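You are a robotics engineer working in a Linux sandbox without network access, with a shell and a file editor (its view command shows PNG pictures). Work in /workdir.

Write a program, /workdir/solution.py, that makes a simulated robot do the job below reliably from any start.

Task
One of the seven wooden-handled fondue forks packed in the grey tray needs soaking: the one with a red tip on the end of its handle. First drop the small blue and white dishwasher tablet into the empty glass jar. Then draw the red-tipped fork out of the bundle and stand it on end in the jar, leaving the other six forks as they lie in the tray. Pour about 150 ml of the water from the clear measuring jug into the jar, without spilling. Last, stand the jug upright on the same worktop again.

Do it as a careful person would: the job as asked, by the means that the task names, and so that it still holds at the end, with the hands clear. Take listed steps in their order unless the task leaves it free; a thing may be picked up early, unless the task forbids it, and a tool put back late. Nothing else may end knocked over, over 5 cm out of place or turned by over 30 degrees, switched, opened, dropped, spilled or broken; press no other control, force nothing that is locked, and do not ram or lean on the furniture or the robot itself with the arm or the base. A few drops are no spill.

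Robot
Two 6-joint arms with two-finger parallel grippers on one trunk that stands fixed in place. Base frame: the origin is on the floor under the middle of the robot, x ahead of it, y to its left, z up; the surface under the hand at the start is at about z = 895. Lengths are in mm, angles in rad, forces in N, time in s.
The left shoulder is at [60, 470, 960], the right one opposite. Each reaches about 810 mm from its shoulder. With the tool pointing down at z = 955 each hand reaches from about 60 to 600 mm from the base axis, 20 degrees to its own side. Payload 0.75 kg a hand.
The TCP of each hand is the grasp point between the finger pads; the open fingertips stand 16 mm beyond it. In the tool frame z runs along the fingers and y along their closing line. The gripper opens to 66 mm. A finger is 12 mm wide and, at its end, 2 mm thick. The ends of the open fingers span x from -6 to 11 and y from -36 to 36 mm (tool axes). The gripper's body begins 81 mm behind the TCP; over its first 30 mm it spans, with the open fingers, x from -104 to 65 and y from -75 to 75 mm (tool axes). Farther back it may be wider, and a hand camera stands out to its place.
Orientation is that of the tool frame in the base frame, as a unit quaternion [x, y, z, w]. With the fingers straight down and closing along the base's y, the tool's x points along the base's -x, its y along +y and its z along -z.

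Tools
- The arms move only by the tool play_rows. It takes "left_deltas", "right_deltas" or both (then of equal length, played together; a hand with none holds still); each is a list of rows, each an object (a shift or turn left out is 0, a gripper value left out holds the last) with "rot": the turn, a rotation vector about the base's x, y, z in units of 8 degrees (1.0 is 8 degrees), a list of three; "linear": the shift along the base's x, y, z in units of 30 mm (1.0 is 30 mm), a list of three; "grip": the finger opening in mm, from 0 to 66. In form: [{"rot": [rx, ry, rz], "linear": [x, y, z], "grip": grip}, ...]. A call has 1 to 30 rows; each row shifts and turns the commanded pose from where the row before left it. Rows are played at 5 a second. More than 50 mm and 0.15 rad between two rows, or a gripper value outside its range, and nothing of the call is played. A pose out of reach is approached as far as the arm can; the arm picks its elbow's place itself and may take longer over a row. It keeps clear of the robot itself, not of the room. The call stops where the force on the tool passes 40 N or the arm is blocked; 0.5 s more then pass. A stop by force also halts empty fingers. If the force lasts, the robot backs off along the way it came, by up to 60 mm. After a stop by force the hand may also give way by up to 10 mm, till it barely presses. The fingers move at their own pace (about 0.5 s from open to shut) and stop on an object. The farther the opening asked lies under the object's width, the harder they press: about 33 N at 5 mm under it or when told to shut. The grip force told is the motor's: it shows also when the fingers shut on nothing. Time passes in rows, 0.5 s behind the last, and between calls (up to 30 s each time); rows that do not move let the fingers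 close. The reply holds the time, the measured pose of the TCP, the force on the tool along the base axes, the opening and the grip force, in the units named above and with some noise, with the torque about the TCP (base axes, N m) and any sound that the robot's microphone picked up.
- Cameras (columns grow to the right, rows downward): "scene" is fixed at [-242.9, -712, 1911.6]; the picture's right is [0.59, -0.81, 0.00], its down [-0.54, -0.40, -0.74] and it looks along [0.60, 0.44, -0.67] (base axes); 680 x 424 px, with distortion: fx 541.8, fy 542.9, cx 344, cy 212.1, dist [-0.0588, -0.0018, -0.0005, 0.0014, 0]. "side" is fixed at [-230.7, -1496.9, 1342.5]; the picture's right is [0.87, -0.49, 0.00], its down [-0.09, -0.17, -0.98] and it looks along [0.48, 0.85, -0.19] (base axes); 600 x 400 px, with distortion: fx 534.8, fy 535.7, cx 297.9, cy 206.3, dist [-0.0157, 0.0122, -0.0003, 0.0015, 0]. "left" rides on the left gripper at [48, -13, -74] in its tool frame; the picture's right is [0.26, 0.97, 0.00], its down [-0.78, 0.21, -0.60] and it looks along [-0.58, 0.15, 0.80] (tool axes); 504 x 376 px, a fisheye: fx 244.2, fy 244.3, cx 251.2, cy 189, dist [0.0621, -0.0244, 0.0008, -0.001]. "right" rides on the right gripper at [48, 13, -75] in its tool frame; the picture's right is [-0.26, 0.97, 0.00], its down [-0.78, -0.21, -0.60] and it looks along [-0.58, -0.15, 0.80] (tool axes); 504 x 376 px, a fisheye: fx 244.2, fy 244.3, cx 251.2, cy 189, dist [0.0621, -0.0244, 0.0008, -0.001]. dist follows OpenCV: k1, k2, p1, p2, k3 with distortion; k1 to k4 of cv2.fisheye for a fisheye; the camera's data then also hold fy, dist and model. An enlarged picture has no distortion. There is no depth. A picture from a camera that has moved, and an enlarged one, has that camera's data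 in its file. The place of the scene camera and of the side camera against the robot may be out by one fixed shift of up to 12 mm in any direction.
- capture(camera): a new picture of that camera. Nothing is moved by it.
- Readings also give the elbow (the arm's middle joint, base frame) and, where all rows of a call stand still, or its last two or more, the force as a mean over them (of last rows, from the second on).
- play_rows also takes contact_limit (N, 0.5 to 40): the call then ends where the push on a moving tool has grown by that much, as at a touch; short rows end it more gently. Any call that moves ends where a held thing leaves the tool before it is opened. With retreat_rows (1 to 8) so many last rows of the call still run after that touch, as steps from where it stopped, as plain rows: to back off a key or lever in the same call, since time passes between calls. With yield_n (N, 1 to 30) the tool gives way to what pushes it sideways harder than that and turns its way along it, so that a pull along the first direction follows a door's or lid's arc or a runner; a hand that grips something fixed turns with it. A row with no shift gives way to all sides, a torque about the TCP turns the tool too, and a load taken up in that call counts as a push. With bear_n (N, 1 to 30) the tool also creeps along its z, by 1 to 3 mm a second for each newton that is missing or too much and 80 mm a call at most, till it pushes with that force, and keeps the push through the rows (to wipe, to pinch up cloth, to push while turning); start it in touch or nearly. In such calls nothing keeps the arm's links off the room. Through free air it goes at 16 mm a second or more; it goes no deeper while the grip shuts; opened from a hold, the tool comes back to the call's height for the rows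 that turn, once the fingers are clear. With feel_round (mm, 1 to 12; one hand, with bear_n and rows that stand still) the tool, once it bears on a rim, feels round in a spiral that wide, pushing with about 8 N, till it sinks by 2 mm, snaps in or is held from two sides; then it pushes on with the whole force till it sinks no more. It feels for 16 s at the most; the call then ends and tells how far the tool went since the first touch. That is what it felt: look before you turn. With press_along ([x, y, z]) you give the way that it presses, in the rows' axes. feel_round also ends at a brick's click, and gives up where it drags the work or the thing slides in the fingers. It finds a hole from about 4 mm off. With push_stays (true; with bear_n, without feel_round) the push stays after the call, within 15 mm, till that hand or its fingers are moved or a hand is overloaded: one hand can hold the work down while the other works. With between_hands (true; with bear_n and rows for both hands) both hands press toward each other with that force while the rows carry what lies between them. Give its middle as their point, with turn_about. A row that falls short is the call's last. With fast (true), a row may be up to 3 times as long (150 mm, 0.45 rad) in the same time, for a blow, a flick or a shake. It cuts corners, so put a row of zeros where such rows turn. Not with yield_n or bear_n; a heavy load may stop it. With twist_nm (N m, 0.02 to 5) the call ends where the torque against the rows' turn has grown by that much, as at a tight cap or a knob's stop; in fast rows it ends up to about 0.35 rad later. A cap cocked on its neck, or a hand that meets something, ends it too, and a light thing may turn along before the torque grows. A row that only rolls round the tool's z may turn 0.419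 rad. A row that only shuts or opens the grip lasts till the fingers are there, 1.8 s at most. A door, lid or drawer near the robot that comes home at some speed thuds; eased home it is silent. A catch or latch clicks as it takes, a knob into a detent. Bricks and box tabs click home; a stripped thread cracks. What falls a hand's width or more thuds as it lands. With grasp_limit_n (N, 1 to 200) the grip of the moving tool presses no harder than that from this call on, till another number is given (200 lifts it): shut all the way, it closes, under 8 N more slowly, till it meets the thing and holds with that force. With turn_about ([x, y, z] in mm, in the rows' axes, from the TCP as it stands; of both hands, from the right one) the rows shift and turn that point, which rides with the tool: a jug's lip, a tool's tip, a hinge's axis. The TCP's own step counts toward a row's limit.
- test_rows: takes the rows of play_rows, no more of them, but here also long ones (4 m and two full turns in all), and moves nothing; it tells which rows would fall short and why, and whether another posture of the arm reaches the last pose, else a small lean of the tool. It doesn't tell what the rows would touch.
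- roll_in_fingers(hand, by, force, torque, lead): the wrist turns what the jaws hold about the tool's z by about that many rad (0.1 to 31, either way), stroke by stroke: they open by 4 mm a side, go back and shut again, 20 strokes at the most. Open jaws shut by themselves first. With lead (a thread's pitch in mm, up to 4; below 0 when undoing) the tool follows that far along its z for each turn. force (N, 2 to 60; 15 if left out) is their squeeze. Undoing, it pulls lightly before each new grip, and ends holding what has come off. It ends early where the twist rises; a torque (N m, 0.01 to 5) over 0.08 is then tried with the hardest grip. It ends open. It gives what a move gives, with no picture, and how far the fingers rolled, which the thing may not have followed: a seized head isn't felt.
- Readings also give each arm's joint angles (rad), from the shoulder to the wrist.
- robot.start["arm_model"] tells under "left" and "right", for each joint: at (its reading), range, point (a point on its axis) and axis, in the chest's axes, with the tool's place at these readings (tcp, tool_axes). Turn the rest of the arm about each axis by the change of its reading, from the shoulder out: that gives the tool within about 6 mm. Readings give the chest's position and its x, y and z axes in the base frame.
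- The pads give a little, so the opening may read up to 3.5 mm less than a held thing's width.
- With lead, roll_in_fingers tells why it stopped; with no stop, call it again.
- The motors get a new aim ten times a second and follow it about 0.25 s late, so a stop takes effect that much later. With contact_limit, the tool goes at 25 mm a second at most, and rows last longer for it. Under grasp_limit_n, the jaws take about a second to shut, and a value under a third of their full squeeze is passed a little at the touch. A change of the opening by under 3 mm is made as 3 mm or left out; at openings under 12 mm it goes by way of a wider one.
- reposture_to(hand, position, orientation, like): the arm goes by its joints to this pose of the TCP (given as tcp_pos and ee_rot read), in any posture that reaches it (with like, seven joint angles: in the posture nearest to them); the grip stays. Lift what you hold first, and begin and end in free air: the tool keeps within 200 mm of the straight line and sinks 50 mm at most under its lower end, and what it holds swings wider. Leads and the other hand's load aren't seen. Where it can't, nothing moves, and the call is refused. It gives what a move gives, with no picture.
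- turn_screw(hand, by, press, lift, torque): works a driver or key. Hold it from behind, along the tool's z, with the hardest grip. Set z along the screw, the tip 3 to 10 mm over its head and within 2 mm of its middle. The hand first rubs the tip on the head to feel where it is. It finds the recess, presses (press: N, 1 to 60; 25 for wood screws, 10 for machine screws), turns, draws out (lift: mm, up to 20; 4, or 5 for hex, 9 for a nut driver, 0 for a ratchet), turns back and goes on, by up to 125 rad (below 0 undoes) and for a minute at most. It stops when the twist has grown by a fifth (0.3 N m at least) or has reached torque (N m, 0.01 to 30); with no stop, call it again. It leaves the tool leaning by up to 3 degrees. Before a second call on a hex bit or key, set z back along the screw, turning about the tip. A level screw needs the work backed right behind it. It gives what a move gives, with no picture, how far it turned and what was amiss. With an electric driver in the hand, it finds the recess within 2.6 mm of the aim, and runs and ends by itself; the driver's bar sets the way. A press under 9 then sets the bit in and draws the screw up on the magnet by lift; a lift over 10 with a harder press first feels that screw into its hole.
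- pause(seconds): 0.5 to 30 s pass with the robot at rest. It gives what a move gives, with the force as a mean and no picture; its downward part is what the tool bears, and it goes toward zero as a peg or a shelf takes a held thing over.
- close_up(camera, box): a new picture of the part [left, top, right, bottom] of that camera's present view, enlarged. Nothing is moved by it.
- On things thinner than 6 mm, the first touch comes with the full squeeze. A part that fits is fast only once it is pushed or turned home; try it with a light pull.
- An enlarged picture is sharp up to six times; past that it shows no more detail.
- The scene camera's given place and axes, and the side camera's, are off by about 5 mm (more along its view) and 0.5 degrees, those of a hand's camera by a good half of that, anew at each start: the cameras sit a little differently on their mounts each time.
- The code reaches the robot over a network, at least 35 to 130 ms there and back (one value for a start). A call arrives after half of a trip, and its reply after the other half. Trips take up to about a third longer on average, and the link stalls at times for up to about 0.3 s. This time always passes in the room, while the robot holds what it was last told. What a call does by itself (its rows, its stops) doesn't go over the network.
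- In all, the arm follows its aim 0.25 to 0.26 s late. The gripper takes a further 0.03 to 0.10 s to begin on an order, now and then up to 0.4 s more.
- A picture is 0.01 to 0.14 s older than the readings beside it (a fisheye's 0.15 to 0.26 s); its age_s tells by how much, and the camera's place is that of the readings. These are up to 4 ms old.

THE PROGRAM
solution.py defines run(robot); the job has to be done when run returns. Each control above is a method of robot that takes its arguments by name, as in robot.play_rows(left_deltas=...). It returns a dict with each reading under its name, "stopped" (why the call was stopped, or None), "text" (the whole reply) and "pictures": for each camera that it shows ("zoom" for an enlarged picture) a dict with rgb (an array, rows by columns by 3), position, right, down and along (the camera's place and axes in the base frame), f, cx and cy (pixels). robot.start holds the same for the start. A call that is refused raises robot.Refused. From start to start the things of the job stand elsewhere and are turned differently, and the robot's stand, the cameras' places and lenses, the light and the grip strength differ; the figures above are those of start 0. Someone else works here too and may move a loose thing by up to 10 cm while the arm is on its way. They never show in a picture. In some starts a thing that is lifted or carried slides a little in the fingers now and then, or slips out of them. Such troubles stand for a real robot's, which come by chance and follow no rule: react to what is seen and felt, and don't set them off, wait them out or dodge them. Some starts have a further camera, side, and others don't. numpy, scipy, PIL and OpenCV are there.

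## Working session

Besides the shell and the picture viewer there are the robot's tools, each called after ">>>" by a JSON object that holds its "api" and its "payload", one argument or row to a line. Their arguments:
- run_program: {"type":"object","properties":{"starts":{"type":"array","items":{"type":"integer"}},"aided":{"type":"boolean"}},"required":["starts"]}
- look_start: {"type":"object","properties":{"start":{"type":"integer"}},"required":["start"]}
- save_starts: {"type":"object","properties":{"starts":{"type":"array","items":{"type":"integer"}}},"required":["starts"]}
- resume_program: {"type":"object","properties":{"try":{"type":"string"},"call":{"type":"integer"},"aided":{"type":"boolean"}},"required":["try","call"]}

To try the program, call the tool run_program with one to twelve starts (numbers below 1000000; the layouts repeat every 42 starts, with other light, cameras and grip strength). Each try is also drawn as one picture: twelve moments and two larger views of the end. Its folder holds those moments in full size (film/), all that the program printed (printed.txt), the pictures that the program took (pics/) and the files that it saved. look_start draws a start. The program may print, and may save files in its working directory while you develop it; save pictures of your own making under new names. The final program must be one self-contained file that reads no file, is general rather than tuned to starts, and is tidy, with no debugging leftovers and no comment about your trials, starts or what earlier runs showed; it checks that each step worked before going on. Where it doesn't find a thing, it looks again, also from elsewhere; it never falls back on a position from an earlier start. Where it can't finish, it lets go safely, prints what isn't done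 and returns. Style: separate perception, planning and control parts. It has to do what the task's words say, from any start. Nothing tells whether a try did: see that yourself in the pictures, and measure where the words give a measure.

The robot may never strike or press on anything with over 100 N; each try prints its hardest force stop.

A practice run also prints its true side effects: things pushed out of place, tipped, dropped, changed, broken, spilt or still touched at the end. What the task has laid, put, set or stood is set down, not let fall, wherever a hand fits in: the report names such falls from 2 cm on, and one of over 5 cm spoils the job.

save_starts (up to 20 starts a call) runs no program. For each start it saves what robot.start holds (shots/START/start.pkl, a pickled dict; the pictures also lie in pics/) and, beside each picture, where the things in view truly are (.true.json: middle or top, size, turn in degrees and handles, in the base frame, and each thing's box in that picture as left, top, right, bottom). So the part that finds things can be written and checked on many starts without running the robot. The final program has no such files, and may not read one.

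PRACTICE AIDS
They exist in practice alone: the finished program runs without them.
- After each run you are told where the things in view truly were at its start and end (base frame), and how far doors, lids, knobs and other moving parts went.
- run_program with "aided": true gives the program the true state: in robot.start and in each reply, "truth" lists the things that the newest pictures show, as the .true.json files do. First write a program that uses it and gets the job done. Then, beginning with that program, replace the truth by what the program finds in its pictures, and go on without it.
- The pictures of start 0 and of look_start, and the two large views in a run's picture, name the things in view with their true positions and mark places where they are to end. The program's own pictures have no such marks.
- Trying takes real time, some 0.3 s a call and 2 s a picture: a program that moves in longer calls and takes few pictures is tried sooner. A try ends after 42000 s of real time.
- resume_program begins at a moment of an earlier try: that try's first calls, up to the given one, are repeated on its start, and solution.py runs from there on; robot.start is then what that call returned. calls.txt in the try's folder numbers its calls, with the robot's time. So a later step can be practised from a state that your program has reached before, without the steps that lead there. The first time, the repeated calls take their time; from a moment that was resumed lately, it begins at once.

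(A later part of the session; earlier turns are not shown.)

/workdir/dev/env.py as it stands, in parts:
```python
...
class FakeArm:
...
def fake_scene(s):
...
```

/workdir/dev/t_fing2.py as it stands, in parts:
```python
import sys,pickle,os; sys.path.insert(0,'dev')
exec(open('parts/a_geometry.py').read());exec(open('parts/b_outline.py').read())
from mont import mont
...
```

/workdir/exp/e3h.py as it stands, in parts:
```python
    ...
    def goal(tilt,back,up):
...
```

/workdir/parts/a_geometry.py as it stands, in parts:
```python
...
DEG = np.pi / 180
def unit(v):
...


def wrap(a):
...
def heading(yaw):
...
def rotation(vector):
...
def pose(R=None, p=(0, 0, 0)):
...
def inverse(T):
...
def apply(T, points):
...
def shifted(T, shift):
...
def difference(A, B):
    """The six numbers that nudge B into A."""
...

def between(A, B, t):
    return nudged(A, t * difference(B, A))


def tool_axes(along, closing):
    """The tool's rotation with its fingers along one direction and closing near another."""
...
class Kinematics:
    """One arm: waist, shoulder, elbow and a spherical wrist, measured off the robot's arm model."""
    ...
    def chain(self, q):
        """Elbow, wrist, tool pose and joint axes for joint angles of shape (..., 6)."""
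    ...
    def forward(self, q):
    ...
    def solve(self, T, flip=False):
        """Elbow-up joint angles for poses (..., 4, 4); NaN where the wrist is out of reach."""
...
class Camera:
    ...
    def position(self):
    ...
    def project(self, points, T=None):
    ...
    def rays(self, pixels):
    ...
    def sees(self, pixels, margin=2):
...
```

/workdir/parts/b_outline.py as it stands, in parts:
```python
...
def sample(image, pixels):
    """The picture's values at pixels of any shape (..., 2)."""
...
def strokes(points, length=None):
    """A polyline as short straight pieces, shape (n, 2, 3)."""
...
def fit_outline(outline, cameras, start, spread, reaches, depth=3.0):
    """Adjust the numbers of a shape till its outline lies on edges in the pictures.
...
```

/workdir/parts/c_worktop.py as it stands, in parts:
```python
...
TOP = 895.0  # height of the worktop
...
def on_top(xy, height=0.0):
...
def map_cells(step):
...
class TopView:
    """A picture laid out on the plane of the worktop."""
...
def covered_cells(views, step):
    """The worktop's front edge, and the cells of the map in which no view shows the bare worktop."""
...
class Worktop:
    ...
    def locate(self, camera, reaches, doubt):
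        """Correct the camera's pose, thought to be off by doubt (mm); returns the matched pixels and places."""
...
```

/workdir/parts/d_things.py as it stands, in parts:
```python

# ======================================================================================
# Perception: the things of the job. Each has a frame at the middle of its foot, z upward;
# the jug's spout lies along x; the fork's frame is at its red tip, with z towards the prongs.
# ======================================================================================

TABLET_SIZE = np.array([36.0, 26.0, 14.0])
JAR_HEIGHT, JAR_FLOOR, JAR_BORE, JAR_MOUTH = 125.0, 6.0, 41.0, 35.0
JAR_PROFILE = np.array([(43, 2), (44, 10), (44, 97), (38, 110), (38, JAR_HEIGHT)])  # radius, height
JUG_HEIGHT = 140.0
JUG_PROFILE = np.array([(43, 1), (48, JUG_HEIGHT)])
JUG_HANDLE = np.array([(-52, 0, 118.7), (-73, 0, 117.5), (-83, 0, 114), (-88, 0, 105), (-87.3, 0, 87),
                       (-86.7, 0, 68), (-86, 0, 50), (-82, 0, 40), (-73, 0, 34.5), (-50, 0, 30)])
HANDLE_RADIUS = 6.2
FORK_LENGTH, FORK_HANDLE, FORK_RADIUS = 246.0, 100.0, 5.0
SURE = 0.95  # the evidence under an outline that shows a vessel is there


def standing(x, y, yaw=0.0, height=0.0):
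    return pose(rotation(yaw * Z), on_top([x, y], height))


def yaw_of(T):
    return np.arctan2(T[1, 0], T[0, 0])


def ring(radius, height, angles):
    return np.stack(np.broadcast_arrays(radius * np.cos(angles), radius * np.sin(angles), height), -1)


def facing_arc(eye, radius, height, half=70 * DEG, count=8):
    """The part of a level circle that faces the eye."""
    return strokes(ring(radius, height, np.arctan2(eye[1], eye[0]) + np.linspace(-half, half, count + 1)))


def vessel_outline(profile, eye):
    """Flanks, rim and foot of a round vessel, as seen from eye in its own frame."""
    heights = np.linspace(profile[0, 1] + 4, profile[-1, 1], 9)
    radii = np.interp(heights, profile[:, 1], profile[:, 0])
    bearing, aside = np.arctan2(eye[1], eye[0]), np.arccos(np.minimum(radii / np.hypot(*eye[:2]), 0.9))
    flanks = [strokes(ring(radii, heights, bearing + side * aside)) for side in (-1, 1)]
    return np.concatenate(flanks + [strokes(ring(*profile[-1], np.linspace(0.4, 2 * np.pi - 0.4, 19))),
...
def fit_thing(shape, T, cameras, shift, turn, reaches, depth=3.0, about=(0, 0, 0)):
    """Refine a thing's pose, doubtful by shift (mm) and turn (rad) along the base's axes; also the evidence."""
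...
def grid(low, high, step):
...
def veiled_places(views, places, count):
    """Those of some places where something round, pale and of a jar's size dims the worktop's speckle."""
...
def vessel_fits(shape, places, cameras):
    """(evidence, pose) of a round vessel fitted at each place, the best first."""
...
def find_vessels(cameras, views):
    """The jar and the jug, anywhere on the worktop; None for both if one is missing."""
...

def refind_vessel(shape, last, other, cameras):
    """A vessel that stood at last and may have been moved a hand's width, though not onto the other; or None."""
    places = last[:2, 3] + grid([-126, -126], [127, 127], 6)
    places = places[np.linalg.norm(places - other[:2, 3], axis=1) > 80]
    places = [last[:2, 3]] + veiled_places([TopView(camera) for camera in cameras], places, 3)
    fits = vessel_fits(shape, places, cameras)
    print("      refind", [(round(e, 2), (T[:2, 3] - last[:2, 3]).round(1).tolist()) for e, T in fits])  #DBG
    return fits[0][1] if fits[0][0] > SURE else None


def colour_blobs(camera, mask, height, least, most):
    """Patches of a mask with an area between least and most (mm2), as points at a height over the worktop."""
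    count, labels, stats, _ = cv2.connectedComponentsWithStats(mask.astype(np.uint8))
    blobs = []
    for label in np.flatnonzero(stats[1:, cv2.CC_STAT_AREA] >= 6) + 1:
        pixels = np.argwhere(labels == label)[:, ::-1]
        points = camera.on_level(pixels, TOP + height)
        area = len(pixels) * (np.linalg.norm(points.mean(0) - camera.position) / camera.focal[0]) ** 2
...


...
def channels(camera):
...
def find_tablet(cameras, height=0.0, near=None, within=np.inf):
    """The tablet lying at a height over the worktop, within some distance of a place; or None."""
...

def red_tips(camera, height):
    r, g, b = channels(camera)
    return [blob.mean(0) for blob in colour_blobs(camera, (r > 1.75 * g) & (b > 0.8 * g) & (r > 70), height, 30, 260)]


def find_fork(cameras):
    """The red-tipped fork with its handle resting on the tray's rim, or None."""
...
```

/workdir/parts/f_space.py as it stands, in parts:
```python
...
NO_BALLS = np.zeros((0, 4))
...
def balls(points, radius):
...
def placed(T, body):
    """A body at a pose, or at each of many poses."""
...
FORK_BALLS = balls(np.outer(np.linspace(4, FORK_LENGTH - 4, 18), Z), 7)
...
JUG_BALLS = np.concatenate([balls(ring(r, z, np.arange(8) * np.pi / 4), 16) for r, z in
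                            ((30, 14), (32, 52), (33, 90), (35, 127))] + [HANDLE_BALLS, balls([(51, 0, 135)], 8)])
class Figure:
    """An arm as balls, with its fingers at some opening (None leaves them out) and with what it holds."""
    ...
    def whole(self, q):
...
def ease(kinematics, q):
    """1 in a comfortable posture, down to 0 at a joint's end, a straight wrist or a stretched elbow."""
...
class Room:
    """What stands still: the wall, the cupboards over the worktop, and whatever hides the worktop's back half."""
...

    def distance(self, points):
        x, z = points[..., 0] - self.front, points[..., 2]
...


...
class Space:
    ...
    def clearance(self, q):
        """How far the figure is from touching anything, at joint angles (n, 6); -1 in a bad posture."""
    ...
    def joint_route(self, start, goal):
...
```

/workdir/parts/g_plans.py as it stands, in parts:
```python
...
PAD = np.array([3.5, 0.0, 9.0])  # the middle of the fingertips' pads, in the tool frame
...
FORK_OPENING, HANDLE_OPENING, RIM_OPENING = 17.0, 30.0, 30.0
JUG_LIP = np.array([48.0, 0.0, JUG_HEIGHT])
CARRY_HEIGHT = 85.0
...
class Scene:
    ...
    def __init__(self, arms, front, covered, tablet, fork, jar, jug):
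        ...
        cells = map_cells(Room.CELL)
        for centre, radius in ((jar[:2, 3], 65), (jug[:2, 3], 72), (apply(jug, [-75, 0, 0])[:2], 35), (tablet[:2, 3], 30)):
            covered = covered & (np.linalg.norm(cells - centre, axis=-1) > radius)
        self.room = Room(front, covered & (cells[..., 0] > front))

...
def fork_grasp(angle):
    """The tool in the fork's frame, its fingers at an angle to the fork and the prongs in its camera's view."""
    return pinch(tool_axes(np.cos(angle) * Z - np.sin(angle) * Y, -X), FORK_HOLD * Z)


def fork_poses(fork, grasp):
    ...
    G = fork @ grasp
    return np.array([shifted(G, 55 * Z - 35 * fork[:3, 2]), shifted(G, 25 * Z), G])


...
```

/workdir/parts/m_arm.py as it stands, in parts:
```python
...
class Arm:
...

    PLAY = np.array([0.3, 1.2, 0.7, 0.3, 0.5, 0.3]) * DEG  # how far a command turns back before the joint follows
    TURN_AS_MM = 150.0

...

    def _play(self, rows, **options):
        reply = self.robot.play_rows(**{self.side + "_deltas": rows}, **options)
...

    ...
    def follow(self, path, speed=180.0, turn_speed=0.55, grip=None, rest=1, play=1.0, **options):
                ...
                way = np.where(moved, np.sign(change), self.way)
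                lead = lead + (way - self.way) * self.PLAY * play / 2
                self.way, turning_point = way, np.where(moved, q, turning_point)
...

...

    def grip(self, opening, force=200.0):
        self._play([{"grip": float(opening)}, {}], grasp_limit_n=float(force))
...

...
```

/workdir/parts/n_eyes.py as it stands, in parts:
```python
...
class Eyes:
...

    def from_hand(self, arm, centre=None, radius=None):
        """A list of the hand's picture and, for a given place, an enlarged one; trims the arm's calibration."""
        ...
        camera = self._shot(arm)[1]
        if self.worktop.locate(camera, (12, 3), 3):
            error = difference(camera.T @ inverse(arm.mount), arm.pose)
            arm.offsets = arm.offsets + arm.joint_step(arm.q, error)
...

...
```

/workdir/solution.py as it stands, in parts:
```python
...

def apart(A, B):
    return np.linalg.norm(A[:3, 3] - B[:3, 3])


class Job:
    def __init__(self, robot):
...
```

View /workdir/out/m.png

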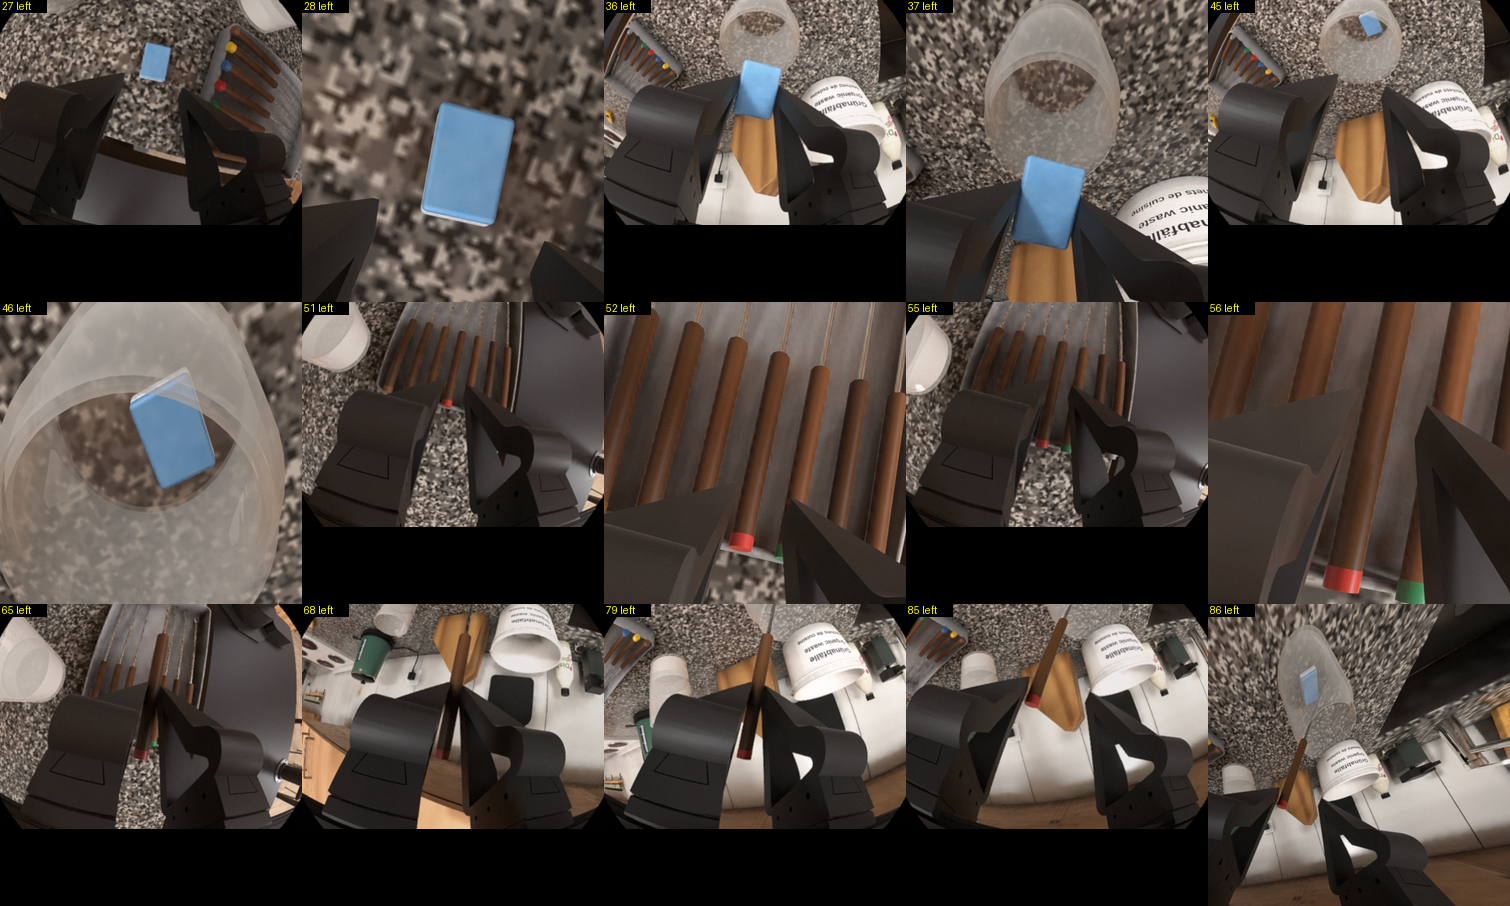

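```bash
cd /workdir; python3 - <<'E'
import re
def sub(path,old,new,count=1):
    s=open(path).read(); assert old in s,(path,old[:50]); open(path,'w').write(s.replace(old,new,count))
# ---------------- perception
p='parts/d_things.py'
sub(p,'''def refind_vessel(shape, last, other, cameras):
    """A vessel that stood at last and may have been moved a hand's width, though not onto the other; or None."""
    places = last[:2, 3] + grid([-126, -126], [127, 127], 6)
    places = places[np.linalg.norm(places - other[:2, 3], axis=1) > 80]
    places = [last[:2, 3]] + veiled_places([TopView(camera) for camera in cameras], places, 3)
    fits = vessel_fits(shape, places, cameras)
''','''def refind_vessel(shape, last, other, cameras):
    """A vessel that stood at last and may have been moved a hand's width, though not onto the other; or None."""
    fits = vessel_fits(shape, [last[:2, 3]], cameras)
    if fits[0][0] < SURE + 0.15:
        places = last[:2, 3] + grid([-126, -126], [127, 127], 6)
        places = places[np.linalg.norm(places - other[:2, 3], axis=1) > 80]
        fits += vessel_fits(shape, veiled_places([TopView(camera) for camera in cameras], places, 3), cameras)
        fits.sort(key=lambda fit: -fit[0])
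''')
sub(p,'''def colour_blobs(camera, mask, height, least, most):
    """Patches of a mask with an area between least and most (mm2), as points at a height over the worktop."""
    count, labels, stats, _ = cv2.connectedComponentsWithStats(mask.astype(np.uint8))
    blobs = []
    for label in np.flatnonzero(stats[1:, cv2.CC_STAT_AREA] >= 6) + 1:
        pixels = np.argwhere(labels == label)[:, ::-1]
        points''','''def patches(mask):
    """The pixels of each connected part of a mask."""
    _, labels, stats, _ = cv2.connectedComponentsWithStats(mask.astype(np.uint8))
    return [np.argwhere(labels == label)[:, ::-1] for label in np.flatnonzero(stats[1:, cv2.CC_STAT_AREA] >= 6) + 1]


def colour_blobs(camera, mask, height, least, most):
    """Patches of a mask with an area between least and most (mm2), as points at a height over the worktop."""
    blobs = []
    for pixels in patches(mask):
        points''')
sub(p,'''def red_tips(camera, height):
    r, g, b = channels(camera)
    return [blob.mean(0) for blob in colour_blobs(camera, (r > 1.75 * g) & (b > 0.8 * g) & (r > 70), height, 30, 260)]
''','''def red_mask(camera):
    r, g, b = channels(camera)
    return (r > 1.75 * g) & (b > 0.8 * g) & (r > 60)


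def red_tips(camera, height):
    return [blob.mean(0) for blob in colour_blobs(camera, red_mask(camera), height, 30, 260)]


def red_misses(camera, tips):
    """How far each of some points lies from the nearest line of sight to something small and red."""
    sight = tips - camera.position
    misses = np.full(len(tips), np.inf)
    for pixels in patches(red_mask(camera)):
        area = len(pixels) * (np.linalg.norm(sight, axis=1) / camera.focal[0]) ** 2
        miss = np.linalg.norm(np.cross(sight, camera.rays(pixels.mean(0))), axis=1)
        misses = np.where((area > 15) & (area < 300), np.minimum(misses, miss), misses)
    return misses
''')
open(p,'a').write('''

def held_fork(expected, cameras):
    """The fork in the fingers, where it may have slid or swivelled a little; None if its red tip is not there."""
    slides = np.arange(-30, 31.0)
    misses = np.min([red_misses(camera, apply(expected, np.outer(slides + 4.5, Z))) for camera in cameras[:2]], 0)
    if misses.min() > 6:
        return None
    T = expected @ pose(p=slides[np.argmin(misses)] * Z)
    return fit_thing(fork_outline, T, cameras, 2, 0.06, (6, 3, 1.5), 2.0, about=FORK_HANDLE / 2 * Z)[0]


def leaning_fork(yaw, lean):
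    """The fork in the jar's frame, with its prongs on the floor and its stem on the rim."""
    up = np.sin(lean) * heading(yaw) + np.cos(lean) * Z
    prongs = (JAR_MOUTH - 2) * heading(yaw) + JAR_HEIGHT * Z - up * (JAR_HEIGHT - JAR_FLOOR) / up[2]
    return pose(tool_axes(-up, heading(yaw + np.pi / 2)), prongs + FORK_LENGTH * up)


def standing_fork(jar, cameras):
    """How the fork leans in the jar, in the jar's frame; None unless two pictures show its red tip up there."""
    forks = np.array([leaning_fork(yaw, lean) for yaw, lean in grid([0, 2], [360, 35], 3) * DEG])
    tips = apply(jar, forks[:, :3, 3] + 4.5 * forks[:, :3, 2])
    votes = np.sum([np.maximum(1 - (red_misses(camera, tips) / 25) ** 2, 0) for camera in cameras], 0)
    print("      standing votes", votes.max().round(2), len(cameras))  #DBG
    return forks[np.argmax(votes)] if votes.max() > 1.2 else None
''')
open('parts/e_water.py','w').write('''

# ======================================================================================
# Perception: the water. Levels are heights over a vessel's foot, volumes are in ml.
# ======================================================================================

JUG_SLICES = np.arange(4.25, JUG_HEIGHT, 0.5)  # the heights of thin layers of the jug's inside


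def jug_bore(height):
    return 40 + 5 * np.asarray(height) / JUG_HEIGHT


def jug_volume(level):
    return np.interp(level, JUG_SLICES + 0.25, np.cumsum(np.pi * jug_bore(JUG_SLICES) ** 2 * 0.5e-3))


def jar_volume(level):
    return np.pi * JAR_BORE ** 2 * (level - JAR_FLOOR) * 1e-3


def brim_tilt(volume):
    """The tilt at which so much water in the jug just reaches its lip."""
    tilts, r = np.arange(88, 4, -1) * DEG, jug_bore(JUG_SLICES)
    chord = np.clip((jug_bore(JUG_HEIGHT) - (JUG_HEIGHT - JUG_SLICES) / np.tan(tilts)[:, None]) / r, -1, 1)
    kept = (r ** 2 * (np.arccos(chord) - chord * np.sqrt(1 - chord ** 2))).sum(1) * 0.5e-3
    return np.interp(volume, kept, tilts)


def wall_picture(camera, vessel, bore, heights, half):
    """The near inside wall of a vessel, unrolled: brightness by height and bearing."""
    eye = apply(inverse(vessel), camera.position)
    angles = np.arctan2(eye[1], eye[0]) + np.linspace(-half, half, 101)
    pixels = camera.project(apply(vessel, ring(bore(heights)[:, None], heights[:, None], angles)))
    return np.where(camera.sees(pixels), np.log(sample(camera.rgb, pixels).mean(-1) + 10), np.nan)


def jug_level(jug, cameras):
    """The level in the standing jug, where the wall turns darker upward; None if no picture shows it."""
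    heights, steps = np.arange(10, 125, 0.5), []
    for camera in cameras:
        T, evidence = fit_thing(jug_body_outline, jug, [camera], (2, 2, 0), 0, (4, 2))
        if evidence > SURE:
            wall = wall_picture(camera, T, jug_bore, heights, 50 * DEG)
            step = np.median(np.nan_to_num(-ndimage.gaussian_filter1d(wall, 2, axis=0, order=1)), 1)
            steps.append((step.max(), heights[np.argmax(step)], camera, T))
    strength, level, camera, T = max(steps, key=lambda step: step[0], default=(0,) * 4)
    if strength < 0.008:
        return None

    def surface(numbers, _):
        return apply(T, strokes(ring(jug_bore(numbers[0]) - 0.3, numbers[0], np.linspace(0, 2 * np.pi, 37))))

    print("      level", level, round(strength, 3), camera.fisheye)  #DBG
    return fit_outline(surface, [camera], [level], [2], (2, 1.5), 2.0)[0][0]
''')
# ---------------- planning
p='parts/g_plans.py'
sub(p,'''        for centre, radius in ((jar[:2, 3], 65), (jug[:2, 3], 72), (apply(jug, [-75, 0, 0])[:2], 35), (tablet[:2, 3], 30)):
            covered = covered & (np.linalg.norm(cells - centre, axis=-1) > radius)
''','''        for T, x, radius in ((jar, 0, 65), (jug, 0, 72), (jug, -75, 35), (tablet, 0, 30)):
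            if T is not None:
                covered = covered & (np.linalg.norm(cells - apply(T, x * X)[:2], axis=-1) > radius)
''')
sub(p,'''    """The tool in the fork's frame, its fingers at an angle to the fork and the prongs in its camera's view."""''',
'''    """The tool in the fork's frame, its fingers at an angle to the fork and the red tip in its camera's view."""''')
sub(p,'''shifted(G, 25 * Z), G])''','''shifted(G, 20 * Z), G])''')
open('parts/h_posts.py','w').write('''

# ======================================================================================
# Planning: from where the free hand watches the other one at the jar
# ======================================================================================


def eye_poses(centre):
    """Poses of a camera that looks at a place, and a handicap for each."""
    bearing, elevation, distance, roll, nod = [axis.ravel() for axis in np.meshgrid(
        np.arange(0, 360, 15) * DEG, np.array([18, 28, 38, 50]) * DEG, [240, 310, 390, 480],
        np.array([0, 40, -40, 180, 140, -140]) * DEG, np.array([0, 15, 28]) * DEG)]
    about = Kinematics.about
    facing = about(2, bearing) @ about(1, -elevation) @ np.column_stack([Y, -Z, -X])
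    T = np.tile(np.eye(4), (len(bearing), 1, 1))
    T[:, :3, :3], T[:, :3, 3] = facing @ about(2, roll) @ about(0, -nod), centre - distance[:, None] * facing[..., 2]
    return T, np.abs(distance - 280) / 300 + np.abs(elevation - 30 * DEG) * 1.5


def past_the_fingers(mount, rays):
    """Which rays from a hand's camera, in the tool's axes, lie in its picture and miss its open fingers."""
    x, y, z = np.moveaxis(rays, -1, 0)
    right, down, along = np.moveaxis(rays @ mount[:3, :3], -1, 0)
    framed = (np.abs(np.arctan2(down, along)) < 0.68) & (np.abs(np.arctan2(right, along)) < 0.9)
    return framed & ((x > -0.42 * z) | (np.abs(mount[1, 3] - 59 * y / np.minimum(x, -1e-3)) < 29))


def unhidden(eye, points, body):
    """Which points are seen from eye past a body."""
    length = np.linalg.norm(points - eye, axis=1, keepdims=True)
    along = np.clip(unit(points - eye) @ (body[:, :3] - eye).T, 0, length)
    square = ((body[:, :3] - eye) ** 2).sum(1) - 2 * along * (unit(points - eye) @ (body[:, :3] - eye).T) + along ** 2
    return np.all(square > body[:, 3] ** 2, 1)


def plan_post(scene, worker, poses, held, sights, across=None):
    """Joint angles at which the other hand sees the jar and further sights, clear of the worker at all its poses.

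    With across, a direction, it rather looks at right angles to that. None if there is no such place.
    """
    arm, centre = scene.other(worker), apply(scene.jar, 80 * Z)
    path = np.vstack([worker.q, worker.joints_along(poses)])
    eyes, handicaps = eye_poses(centre)
    tools = eyes @ inverse(arm.mount)
    q = arm.kinematics.solve(tools)
    points = np.concatenate([apply(scene.jar, ring(40, z, np.arange(6) * np.pi / 3)) for z in (5, 40, JAR_HEIGHT)] + [sights])
    in_view = past_the_fingers(arm.mount, unit(points - eyes[:, None, :3, 3]) @ tools[:, :3, :3])
    scores = np.where(ease(arm.kinematics, q) > 0.1, 0.5 * ease(arm.kinematics, q) + 4 * in_view.mean(1) - handicaps, -np.inf)
    if across is not None:
        scores -= np.abs(unit(eyes[:, :3, 3] - centre) @ heading(across))
    space = scene.space(arm, 66, without=["other arm"] + ["jug"] * (across is not None))
    space.bodies = np.concatenate([space.bodies, Figure(worker, 44, held).whole(path)])
    clutter = scene.room.covered_near(centre, 200)
    standing_jug = placed(scene.jug, JUG_BALLS) if across is None else NO_BALLS
    screens = np.concatenate([Figure(worker, worker.opening).whole(path[[0, -1]]), clutter, standing_jug])
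    choices = []
    for batch in np.array_split(np.argsort(-scores)[:np.isfinite(scores).sum()], 20):
        for k, clear in zip(batch, space.clearance(q[batch])):
            if clear > 35:
                hidden = in_view[k] & ~unhidden(eyes[k, :3, 3], points, screens)
                choices.append((scores[k] - 4 * hidden.mean() + min(clear, 70) / 140, q[k]))
        if len(choices) > 250:
            break
    return (best(choices) or [None])[0]
''')
sub('parts/f_space.py','''    def distance(self, points):''','''    def covered_near(self, centre, radius):
        """What lies on the worktop round a place, as balls."""
        cells = map_cells(self.CELL)[::2, ::2][self.covered[::2, ::2]]
        return balls(on_top(cells[np.linalg.norm(cells - centre[:2], axis=1) < radius], 15), 17)

    def distance(self, points):''')
# ---------------- arm
p='parts/m_arm.py'
sub(p,'''    PLAY = np.array([0.3, 1.2, 0.7, 0.3, 0.5, 0.3]) * DEG  # how far a command turns back before the joint follows
''','')
sub(p,'''    def _play(self, rows''','''    def slop(self, q):
        """How far each joint's command turns back before the joint follows; at the shoulder that grows with the load."""
        reach = np.linalg.norm((self.kinematics.chain(q)[1] - self.kinematics.shoulder)[:2])
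        return np.array([0.3, np.clip(reach / 220, 1.1, 2.4), 0.9, 0.3, 0.5, 0.3]) * DEG

    def _play(self, rows''')
sub(p,'self.PLAY * play / 2','self.slop(q) * play / 2')
sub(p,'''    def grip(self''','''    def creep(self, T, way, step=6.0, aside=1.5):
        """Go to a pose along a direction in short steps, keeping to the line; tells how far short it was held up."""
        lost = 0.0
        for _ in range(int(apart(T, self.pose) / step) + 10):
            error = T[:3, 3] - self.pose[:3, 3]
            left = error @ way
            off = np.linalg.norm(error - left * way)
            if (left < 1 and off < aside) or lost > 11:
                break
            advance = min(left, step if off < aside else step / 3)
            self.straight(shifted(T, (advance - left) * way), speed=40, play=0.8)
            gained = left - (T[:3, 3] - self.pose[:3, 3]) @ way
            lost = lost + advance - gained if gained < 0.5 * advance else 0.0
        return (T[:3, 3] - self.pose[:3, 3]) @ way

    def grip(self''')
sub('parts/a_geometry.py','''def between(A, B, t):''','''def apart(A, B):
    return np.linalg.norm(A[:3, 3] - B[:3, 3])


def between(A, B, t):''')
# ---------------- eyes
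p='parts/n_eyes.py'
sub(p,'''        if self.worktop.locate(camera, (12, 3), 3):
''','''        if camera.position[2] > TOP + 140 and self.worktop.locate(camera, (12, 3), 3):
''')
E
cat > parts/p_job.py <<'E'


# ======================================================================================
# Control: the job, step by step
# ======================================================================================

WANTED = 150.0  # ml
ATTEMPTS = 4
MOVED = 12.0  # a thing farther than this from where it was seen has been moved


def need(value, trouble):
    if value is None:
        raise Trouble(trouble)
    return value


class Job:
    def __init__(self, robot):
        self.arms = [Arm(robot, side) for side in ("right", "left")]
        self.eyes = Eyes(robot, self.arms)
        self.scene = None
        self.tablet_in_jar = None
        self.water = None  # ml in the jug

    # ---- moving

    def travel(self, arm, goal, opening, held=NO_BALLS, grip=None):
        """Go to joint angles or a pose by a free way."""
        q = goal if goal.ndim == 1 else arm.kinematics.solve(goal)
        path = None if np.isnan(q).any() else self.scene.space(arm, opening, held).joint_route(arm.q, q)
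        arm.follow(need(path, f"the {arm.side} arm finds no free way"), grip=grip)

    def park(self, arm):
        q = Eyes.posture(arm, *Eyes.PARK)
        if np.abs(q - arm.q).max() > 0.1:
            self.travel(arm, q, 66, grip=66)

    # ---- looking

    def take_in(self, cameras):
        """Make the scene anew from pictures of the whole worktop."""
        views = [TopView(camera) for camera in cameras]
        jar, jug = find_vessels(cameras, views)
        need(jar, "the jar and the jug are not both to be seen")
        self.scene = Scene(self.arms, *covered_cells(views, Room.CELL), find_tablet(cameras), find_fork(cameras), jar, jug)
        self.scene.fork_in_jar = standing_fork(jar, cameras)
        level = jug_level(jug, cameras)
        self.water = self.water if level is None else jug_volume(level)
        print("found", [None if T is None else T[:3, 3].round(1).tolist() for T in (self.scene.tablet, self.scene.fork, jar, jug)], round(yaw_of(jug) / DEG), self.water)  #DBG

    def look_over(self):
        """Find all things again, from above and with both hands."""
        for arm in self.arms:
            self.park(arm)
        cameras = self.eyes.whole_worktop()
        for arm in self.arms:
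            for *place, _ in Eyes.SURVEY:
                q = Eyes.posture(arm, *place)
                if self.scene.space(arm, 66).clearance(q[None])[0] > 25:
                    self.travel(arm, q, 66)
                    cameras += self.eyes.from_hand(arm)
            self.park(arm)
        self.take_in(cameras)

    def post(self, worker, poses, held, sights, across=None):
        """Bring the free hand to where it can watch the worker at the jar; tells which hand looks from now on."""
        q = plan_post(self.scene, worker, poses, held, sights, across)
        if q is None:
            return worker
        self.travel(self.scene.other(worker), q, 66)
        return self.scene.other(worker)

    def look_at_jar(self, watcher):
        """Find the jar anew; tells how far it is from where it was thought to be."""
        scene, last = self.scene, self.scene.jar
        centre = apply(last, 65 * Z)
        cameras = self.eyes.from_hand(watcher, centre, 100) + self.eyes.from_above(centre, 190)
        scene.jar = need(refind_vessel(jar_outline, last, scene.jug, cameras), "the jar is not to be seen")
        return apart(scene.jar, last)

    # ---- the tablet

    def take_tablet(self):
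        """The arm that holds the tablet, or None if that failed."""
        scene = self.scene
        tablet = need(scene.tablet, "no tablet is to be seen")
        arm, grasp, width = need(plan_tablet(scene), "the tablet is out of reach")
        self.park(scene.other(arm))
        self.travel(arm, shifted(tablet @ grasp, 90 * Z), width + 16, grip=width + 16)
        arm.straight(backed(tablet @ grasp, 60))
        for back in (24, 0):
            seen = find_tablet(self.eyes.from_hand(arm, tablet[:3, 3], 50), near=tablet[:3, 3], within=MOVED)
            if seen is None:
                break
            print("   tablet", arm.side, width, (seen - tablet)[:2, 3].round(1))  #DBG
            tablet = standing(*seen[:2, 3], yaw_of(tablet) + wrap(2 * (yaw_of(seen) - yaw_of(tablet))) / 2)
            G = backed(tablet @ grasp, back)
            arm.creep(G, G[:3, 2], 12)
        else:
            print("   at", difference(arm.pose, G)[:3].round(1), arm.force)  #DBG
            arm.grip(0, 15)
        arm.straight(shifted(arm.pose, 90 * Z))
        print("   opening", arm.opening)  #DBG
        return arm if width - 6 < arm.opening < width + 4 else None

    def release_tablet(self, arm):
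        scene, held = self.scene, balls([PAD], 22)
        for _ in range(ATTEMPTS):
            self.park(scene.other(arm))
            R = need(plan_drop(scene, arm), "the jar is out of reach")
            poses = drop_poses(scene.jar, R)
            self.travel(arm, poses[0], arm.opening, held)
            watcher = self.post(arm, poses, held, poses[:, :3, 3])
            if self.look_at_jar(watcher) > MOVED:
                continue
            over, inside = drop_poses(scene.jar, R)
            arm.creep(inside, -Z, 20, 3)
            if self.look_at_jar(watcher) < 8:
                arm.grip(arm.opening + 9)
                arm.straight(over)
                return
            arm.straight(over)
        raise Trouble("the jar does not stay in its place")

    def drop_tablet(self):
        for _ in range(ATTEMPTS):
            arm = self.take_tablet()
            if arm is not None:
                self.release_tablet(arm)
                jar = self.scene.jar
                cameras = self.eyes.from_hand(arm, jar[:3, 3], 60) + self.eyes.from_above(jar[:3, 3], 150)
                tablet = find_tablet(cameras, JAR_FLOOR, jar[:3, 3], JAR_BORE - 5)
                if tablet is not None:
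                    self.tablet_in_jar = inverse(jar) @ tablet
                    print("   in jar", self.tablet_in_jar[:2, 3].round(1), round(yaw_of(self.tablet_in_jar) / DEG))  #DBG
                    return
            self.look_over()
        raise Trouble("the tablet is not in the jar")

    # ---- the fork

    def footholds(self):
        scene = self.scene
        pourers = find_pourers(scene)
        plan = plan_pour(scene, pourers, 1.0)
        if plan is None:
            restaged = copy.copy(scene)
            restaged.jug = (plan_restaging(scene, pourers) or [scene.jug])[-1]
            plan = plan_pour(restaged, pourers, 0.0)
        return footholds(plan[2] if plan else 0.0, self.tablet_in_jar)

    def take_fork(self, holds):
        """The arm that holds the fork and its grasp, or None if that failed."""
        scene = self.scene
        fork = need(scene.fork, "no red-tipped fork is to be seen")
        arm, grasp = need(plan_fork(scene, holds), "the fork is out of reach")
        self.park(scene.other(arm))
        view = fork_poses(fork, grasp)[0]
        self.travel(arm, shifted(view, 30 * Z), FORK_OPENING, grip=FORK_OPENING)
        arm.straight(view)
        for stage in ("over", "down", "shut"):
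            seen = find_fork(self.eyes.from_hand(arm, apply(fork, 40 * Z), 60))
            if seen is None or apart(seen, fork) > (MOVED if stage == "over" else 5):
                break
            print("   fork", stage, arm.side, round(np.arccos(grasp[2, 2]) / DEG), difference(seen, fork).round(2), (difference(arm.pose, seen @ grasp)[:3] @ seen[:3, :3]).round(1), arm.force)  #DBG
            fork = seen
            _, over, G = fork_poses(fork, grasp)
            if stage == "over":
                arm.straight(shifted(over, 14 * Z), speed=40)
                arm.creep(over, -Z, 7, 1.2)
            elif stage == "down" and arm.creep(G, -Z, 5, 1.5) > 4:
                break
        else:
            arm.grip(0)
        arm.creep(shifted(arm.pose, 24 * Z), Z, 8, 3)
        arm.straight(shifted(arm.pose, 86 * Z))
        print("   opening", arm.opening)  #DBG
        return (arm, grasp) if 4 < arm.opening < 13 else None

    def grasp_of_fork(self, arm, grasp, watcher):
        """How the hand holds the fork now."""
        fork = arm.pose @ inverse(grasp)
        cameras = self.eyes.from_hand(arm, apply(fork, 45 * Z), 60, trim=False)
        if watcher is not arm:
            cameras += self.eyes.from_hand(watcher, apply(fork, 60 * Z), 80)
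        seen = need(held_fork(fork, cameras), "the red tip is not to be seen in the fingers")
        print("   held", (apply(inverse(fork) @ seen, [[0, 0, 0], [0, 0, FORK_LENGTH]]) - [[0, 0, 0], [0, 0, FORK_LENGTH]]).round(1).tolist())  #DBG
        return inverse(seen) @ arm.pose

    def release_fork(self, arm, grasp, holds):
        scene = self.scene
        for _ in range(ATTEMPTS):
            self.park(scene.other(arm))
            score, poses = plan_standing(scene, arm, grasp, holds)
            if not np.isfinite(score):
                raise Trouble("the fork cannot be brought over the jar")
            held, last, forks = placed(inverse(grasp), FORK_BALLS), scene.jar, poses[:4] @ inverse(grasp)
            self.travel(arm, poses[0], 10, held)
            sights = np.concatenate([apply(fork, np.outer([0, 50, 100], Z)) for fork in forks[[0, 3]]])
            watcher = self.post(arm, poses, held, sights)
            grasp = self.grasp_of_fork(arm, grasp, watcher)
            if self.look_at_jar(watcher) < MOVED:
                break
        else:
            raise Trouble("the jar does not stay in its place")
        entry, mouth, middle, down = [shifted(fork, (scene.jar - last)[:3, 3]) @ grasp for fork in forks]
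        arm.settle(entry, 2.5)
        arm.straight(mouth, speed=40)
        arm.straight(middle, speed=40)
        arm.settle(middle, 3, 2)
        arm.straight(shifted(down, 12 * Z), speed=30)
        arm.creep(down, -Z, 6, 2.5)
        print("   down", difference(arm.pose, down)[:3].round(1), "prongs", (apply(arm.pose @ inverse(grasp), FORK_LENGTH * Z) - scene.jar[:3, 3]).round(1))  #DBG
        arm.grip(FORK_OPENING)
        arm.grip(44)
        arm.straight(backed(down, 45), speed=40)
        scene.fork_in_jar = inverse(scene.jar) @ down @ inverse(grasp)
        self.park(arm)
        centre = apply(scene.jar, 170 * Z)
        return standing_fork(scene.jar, self.eyes.from_hand(watcher, centre, 130) + self.eyes.from_above(centre, 130))

    def stand_fork(self):
        for _ in range(ATTEMPTS):
            holds = self.footholds()
            taken = self.take_fork(holds)
            if taken is not None:
                self.scene.fork_in_jar = self.release_fork(*taken, holds)
            if self.scene.fork_in_jar is None:
                self.look_over()
            if self.scene.fork_in_jar is not None:
                print("   stands", self.scene.fork_in_jar[:3, 3].round())  #DBG
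                return
        raise Trouble("the fork does not stand in the jar")

    # ---- the jug

    def look_at_jug(self, arm, jug):
        cameras = self.eyes.from_hand(arm, apply(jug, [-30, 0, 70]), 100)
        seen, evidence = fit_thing(jug_outline, jug, cameras, (4, 4, 0), (0, 0, 0.08), (8, 4, 2))
        print("   jug", arm.side, round(evidence, 2), (difference(seen, jug) * [1, 1, 1, 57, 57, 57]).round(1))  #DBG
        return seen if evidence > 0.6 and apart(seen, jug) < MOVED else None

    def grasp_of_jug(self, arm, grasp, watcher):
        """How the hand holds the jug now."""
        jug = arm.pose @ inverse(grasp)
        cameras = self.eyes.from_hand(watcher, apply(jug, [-20, 0, 70]), 105, trim=watcher is not arm)
        seen, evidence = fit_thing(jug_outline, jug, cameras, 2.5, 0.08, (10, 5, 2), about=grasp[:3, 3])
        print("   held", watcher.side, round(evidence, 2), (difference(inverse(jug) @ seen, np.eye(4)) * [1, 1, 1, 57, 57, 57]).round(1), "tilt", round(np.arccos(seen[2, 2]) / DEG, 1))  #DBG
        return inverse(seen) @ arm.pose

    def take_jug(self, arm, grasp, opening):
        """Lift the jug; tells how the hand then holds it, or None if that failed."""
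        scene = self.scene
        self.park(scene.other(arm))
        self.travel(arm, backed(scene.jug @ grasp, 65), opening, grip=opening)
        for back in (30, 0, None):
            seen = self.look_at_jug(arm, scene.jug)
            if seen is None:
                arm.straight(backed(scene.jug @ grasp, 65))
                return None
            scene.jug = seen
            if back is not None:
                G = backed(scene.jug @ grasp, back)
                arm.creep(G, G[:3, 2], 12, 2)
        print("   opening", arm.grip(0))  #DBG
        arm.creep(shifted(G, 25 * Z), Z, 12, 4)
        grasp = self.grasp_of_jug(arm, grasp, arm)
        arm.straight(shifted(scene.jug, CARRY_HEIGHT * Z) @ grasp)
        return grasp

    def carry_jug(self, arm, grasp, goal):
        jug = arm.pose @ inverse(grasp)
        upright = pose(rotation(yaw_of(jug) * Z), jug[:3, 3])
        arm.follow(need(carrying_route(self.scene, arm, grasp, upright, goal), "the jug finds no free way"), 130, 0.45)

    def set_jug_down(self, arm, grasp, opening, place):
        scene = self.scene
        self.park(scene.other(arm))
        self.carry_jug(arm, grasp, shifted(place, CARRY_HEIGHT * Z))
        arm.straight(shifted(place, 30 * Z) @ grasp)
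        grasp = self.grasp_of_jug(arm, grasp, arm)
        arm.settle(shifted(place, 20 * Z) @ grasp, 3)
        print("   down", arm.creep(shifted(place, -4 * Z) @ grasp, -Z, 5, 3))  #DBG
        self.grasp_of_jug(arm, grasp, arm)  #DBG
        arm.grip(opening)
        scene.jug = place
        G = backed(arm.pose, 65)
        arm.creep(G, -G[:3, 2], 16, 4)
        scene.jug = need(self.look_at_jug(arm, place), "the jug does not stand where it was set down")

    def tip(self, arm, grasp, direction, tilt, turn_speed):
        """Turn the jug about its lip to a tilt."""
        now = np.arccos((arm.pose @ inverse(grasp))[2, 2])
        tilts = np.linspace(now, tilt, int(abs(tilt - now) / 0.05) + 2)[1:]
        arm.follow(arm.joints_along([pouring_pose(self.scene.jar, direction, t) @ grasp for t in tilts]), 150, turn_speed)

    def pour(self, arm, grasp, direction):
        scene = self.scene
        ready = brim_tilt(self.water) - 8 * DEG
        self.carry_jug(arm, grasp, pouring_pose(scene.jar, direction, 0))
        jugs = np.array([pouring_pose(scene.jar, direction, tilt * DEG) for tilt in (0, 30, 55, 70, 88)])
        sights = apply(jugs[2], [(48, 0, 140), (-48, 0, 140), (43, 0, 0), (-43, 0, 0), (45, 0, 70), (-45, 0, 70)])
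        watcher = self.post(arm, jugs @ grasp, placed(inverse(grasp), JUG_BALLS), sights, direction)
        print("   post", watcher.side, (apply(watcher.pose @ watcher.mount, [0, 0, 0]) - scene.jar[:3, 3]).round())  #DBG
        self.look_at_jar(watcher)
        for tilt in (30 * DEG, ready - 8 * DEG, ready):
            self.tip(arm, grasp, direction, tilt, 0.3)
            self.grasp_of_jug(arm, grasp, arm)  #DBG
            grasp = self.grasp_of_jug(arm, grasp, watcher)
            arm.settle(pouring_pose(scene.jar, direction, tilt) @ grasp, 2.5)
        self.look_at_jar(watcher)
        end = brim_tilt(self.water - WANTED) + 1.5 * DEG
        print("   water", self.water, "ready", ready / DEG, "end", end / DEG, "[%d]" % len(self.eyes.robot.log))  #DBG
        self.tip(arm, grasp, direction, end, 0.3)
        arm.wait(2)
        jug = arm.pose @ inverse(grasp); print("   read tilt", np.arccos(jug[2, 2]) / DEG, "lip", (apply(jug, JUG_LIP) - apply(scene.jar, JAR_HEIGHT * Z)).round(1))  #DBG
        self.grasp_of_jug(arm, grasp, watcher)  #DBG
        self.tip(arm, grasp, direction, ready, 0.5)
        for k in range(2): arm.wait(4); self.eyes.from_hand(watcher, apply(scene.jar, 30 * Z), 65)  #DBG
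        self.tip(arm, grasp, direction, 0, 0.4)
        return self.grasp_of_jug(arm, grasp, arm)

    def fill_jar(self):
        for _ in range(ATTEMPTS + 2):
            scene = self.scene
            pourers = find_pourers(scene)
            plan = plan_pour(scene, pourers, 1.0)
            restaging = None if plan else plan_restaging(scene, pourers)
            if restaging is not None:
                arm, grasp, opening, place = restaging
                print("   restage", arm.side, grasp[:3, 3].round(), place[:2, 3], round(yaw_of(place) / DEG), "[%d]" % len(self.eyes.robot.log))  #DBG
            else:
                arm, grasp, direction = need(plan or plan_pour(scene, pourers, 0.0), "the jug is out of reach")
                opening, place = HANDLE_OPENING, scene.jug
                print("   pour", arm.side, grasp[:3, 3].round(), round(direction / DEG), "[%d]" % len(self.eyes.robot.log))  #DBG
            grasp = self.take_jug(arm, grasp, opening)
            if grasp is None:
                self.look_over()
                continue
            if restaging is None:
                grasp = self.pour(arm, grasp, direction)
            self.set_jug_down(arm, grasp, opening, place)
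            if restaging is None:
                self.park(arm)
                return
        raise Trouble("the jug could not be taken")
E
python3 - <<'E'
s=open('/workdir/parts/n_eyes.py').read()
s=s.replace('''    def from_hand(self, arm, centre=None, radius=None):''','''    def from_hand(self, arm, centre=None, radius=None, trim=True):''').replace("if camera.position[2] > TOP + 140","if trim and camera.position[2] > TOP + 140")
open('/workdir/parts/n_eyes.py','w').write(s)
E
cat > exp/e8.py <<'E'


def run(robot):
    job=Job(robot); mark=lambda n:print('==',n,'[%d]'%len(robot.log))
    try:
        job.take_in(job.eyes.survey()); mark('tablet')
        job.drop_tablet(); mark('fork')
        job.stand_fork(); mark('jug')
        job.fill_jar(); mark('end')
        v0=job.water; jug=job.scene.jug
        lv=jug_level(jug,job.eyes.from_above(apply(jug,70*Z),110)); print('left level',lv,'poured',None if lv is None else v0-jug_volume(lv))
        job.eyes.from_above(apply(job.scene.jar,70*Z),110)
    except Trouble as e: print('TROUBLE',e,len(robot.log),robot.last.get('text')[-300:])
E
dev/build.sh exp/e8.py dev/rec.py
cat > dev/t_post.py <<'E'
exec(open('/workdir/dev/env.py').read())
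import time
Arm_ja=Arm.joints_along
FakeArm.joints_along=lambda s,p:Arm_ja(s,p); FakeArm.opening=10
for s in (map(int,sys.argv[1:]) if sys.argv[1:] else range(42)):
    sc=fake_scene(s); pourers=find_pourers(sc)
    for k in range(3):
        p=plan_pour(sc,pourers,1.0)
        if p: break
        sc.jug=plan_restaging(sc,pourers)[3]
    arm,grasp,d=p
    jugs=np.array([pouring_pose(sc.jar,d,t*DEG) for t in(0,30,55,70,88)]); arm.q=arm.kinematics.solve(jugs[0]@grasp)
    sights=apply(jugs[2],[(48,0,140),(-48,0,140),(43,0,0),(-43,0,0),(45,0,70),(-45,0,70)]); t=time.time()
    q=plan_post(sc,arm,jugs@grasp,placed(inverse(grasp),JUG_BALLS),sights,d); o=sc.other(arm)
    if q is None: print(s,'NONE'); continue
    E=o.kinematics.forward(q)@o.mount; v=E[:3,3]-apply(sc.jar,80*Z)
    pts=np.concatenate([apply(sc.jar, ring(40, z, np.arange(6) * np.pi / 3)) for z in (5, 40, JAR_HEIGHT)] + [sights])
    vis=past_the_fingers(o.mount,unit(pts-E[:3,3])@o.kinematics.forward(q)[:3,:3])&unhidden(E[:3,3],pts,Figure(arm,10).whole(arm.joints_along(jugs[2:3]@grasp)))
    print(s,sc.jar[:2,3],arm.side,'dir',round(d/DEG),'dist %.0f el %.0f rel %.0f'%(np.linalg.norm(v),np.arcsin(unit(v)[2])/DEG,wrap(np.arctan2(v[1],v[0])-d)/DEG),''.join('.x'[int(not a)] for a in vis),'route',sc.space(o,66).joint_route(o.q,q) is not None,'%.1fs'%(time.time()-t))
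E
export OMP_NUM_THREADS=1; python3 dev/t_post.py $(seq 0 20) > out/p1.txt & python3 dev/t_post.py $(seq 21 41) > out/p2.txt; wait; cat out/p1.txt out/p2.txt
```

```text
2059 solution.py
0 [394. 157.] left dir 240 dist 310 el 38 rel 60 ........................ route True 0.2s
1 [499.  21.] right dir 330 dist 310 el 28 rel 120 ........................ route True 0.5s
2 [298.  22.] right dir 105 dist 310 el 28 rel 90 ...................x.... route True 0.4s
3 [477.  44.] right dir 330 dist 310 el 28 rel 120 ........................ route True 0.7s
4 [476. 150.] left dir 285 dist 390 el 28 rel -90 .......................x route True 0.3s
5 [440. -12.] right dir 330 dist 310 el 28 rel 105 ........................ route True 0.4s
6 [451.  23.] right dir 330 dist 310 el 28 rel 120 ........................ route True 0.6s
7 [477. 105.] left dir 255 dist 310 el 28 rel -75 ........................ route True 0.4s
8 [517. 230.] left dir 15 dist 390 el 28 rel -105 ........................ route True 0.3s
9 [390. 238.] left dir 15 dist 310 el 18 rel -90 ........................ route True 0.4s
10 [455.  58.] right dir 330 dist 310 el 28 rel 120 ........................ route True 0.5s
11 [470. 121.] left dir 285 dist 310 el 28 rel -90 ........................ route True 0.3s
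12 [404. -22.] right dir 15 dist 310 el 28 rel 90 ........................ route True 0.3s
13 [486.  76.] right dir 330 dist 390 el 28 rel 135 ........................ route True 0.6s
14 [485.  12.] right dir 330 dist 310 el 28 rel 120 ........................ route True 0.6s
15 [534.  83.] left dir 45 dist 390 el 28 rel -135 ........................ route True 0.5s
16 [373. 139.] left dir 345 dist 310 el 28 rel -90 ........................ route True 0.2s
17 [479. -27.] right dir 120 dist 310 el 28 rel 75 ........................ route True 0.4s
18 [509. 155.] left dir 30 dist 310 el 28 rel -120 ........................ route True 0.6s
19 [390. 229.] left dir 255 dist 310 el 28 rel -60 ........................ route True 0.4s
20 [ 468. -109.] right dir 135 dist 310 el 28 rel -30 ........................ route True 0.4s
21 [340. -58.] right dir 135 dist 310 el 38 rel -60 ........................ route True 0.3s
22 [464.  48.] right dir 330 dist 310 el 28 rel 120 ........................ route True 0.7s
23 [293.  44.] right dir 345 dist 310 el 28 rel 90 ........................ route True 0.3s
24 [440. 282.] left dir 300 dist 310 el 28 rel -90 ........................ route True 0.3s
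25 [ 518. -173.] right dir 90 dist 310 el 28 rel 75 ........................ route True 0.3s
26 [437.  44.] right dir 330 dist 310 el 28 rel 105 ........................ route True 0.4s
27 [486. 137.] left dir 45 dist 390 el 28 rel -135 ........................ route True 0.4s
28 [485. 155.] left dir 270 dist 310 el 28 rel -90 ...................x.... route True 0.4s
29 [490. 223.] left dir 45 dist 390 el 28 rel -150 ........................ route True 0.4s
30 [409. 122.] right dir 330 dist 310 el 28 rel 120 ........................ route True 0.6s
31 [487. 182.] left dir 45 dist 390 el 28 rel -135 ........................ route True 0.5s
32 [390. 138.] left dir 270 dist 310 el 28 rel -90 ...................x.... route True 0.3s
33 [471.  88.] left dir 30 dist 310 el 28 rel -120 ........................ route True 0.3s
34 [435.  25.] right dir 135 dist 310 el 38 rel -45 ........................ route True 0.3s
35 [459. 134.] left dir 45 dist 310 el 28 rel -120 ........................ route True 0.5s
36 [390. 161.] left dir 0 dist 310 el 28 rel -90 ........................ route True 0.2s
37 [527. 147.] left dir 45 dist 390 el 28 rel -135 ........................ route True 0.4s
38 [387. 147.] left dir 345 dist 310 el 28 rel -90 ........................ route True 0.2s
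39 [394.  13.] right dir 330 dist 310 el 28 rel 90 ........................ route True 0.4s
40 [496.  38.] right dir 330 dist 390 el 28 rel 135 ........................ route True 0.6s
41 [422. 269.] left dir 30 dist 390 el 28 rel -105 ........................ route True 0.3s
```

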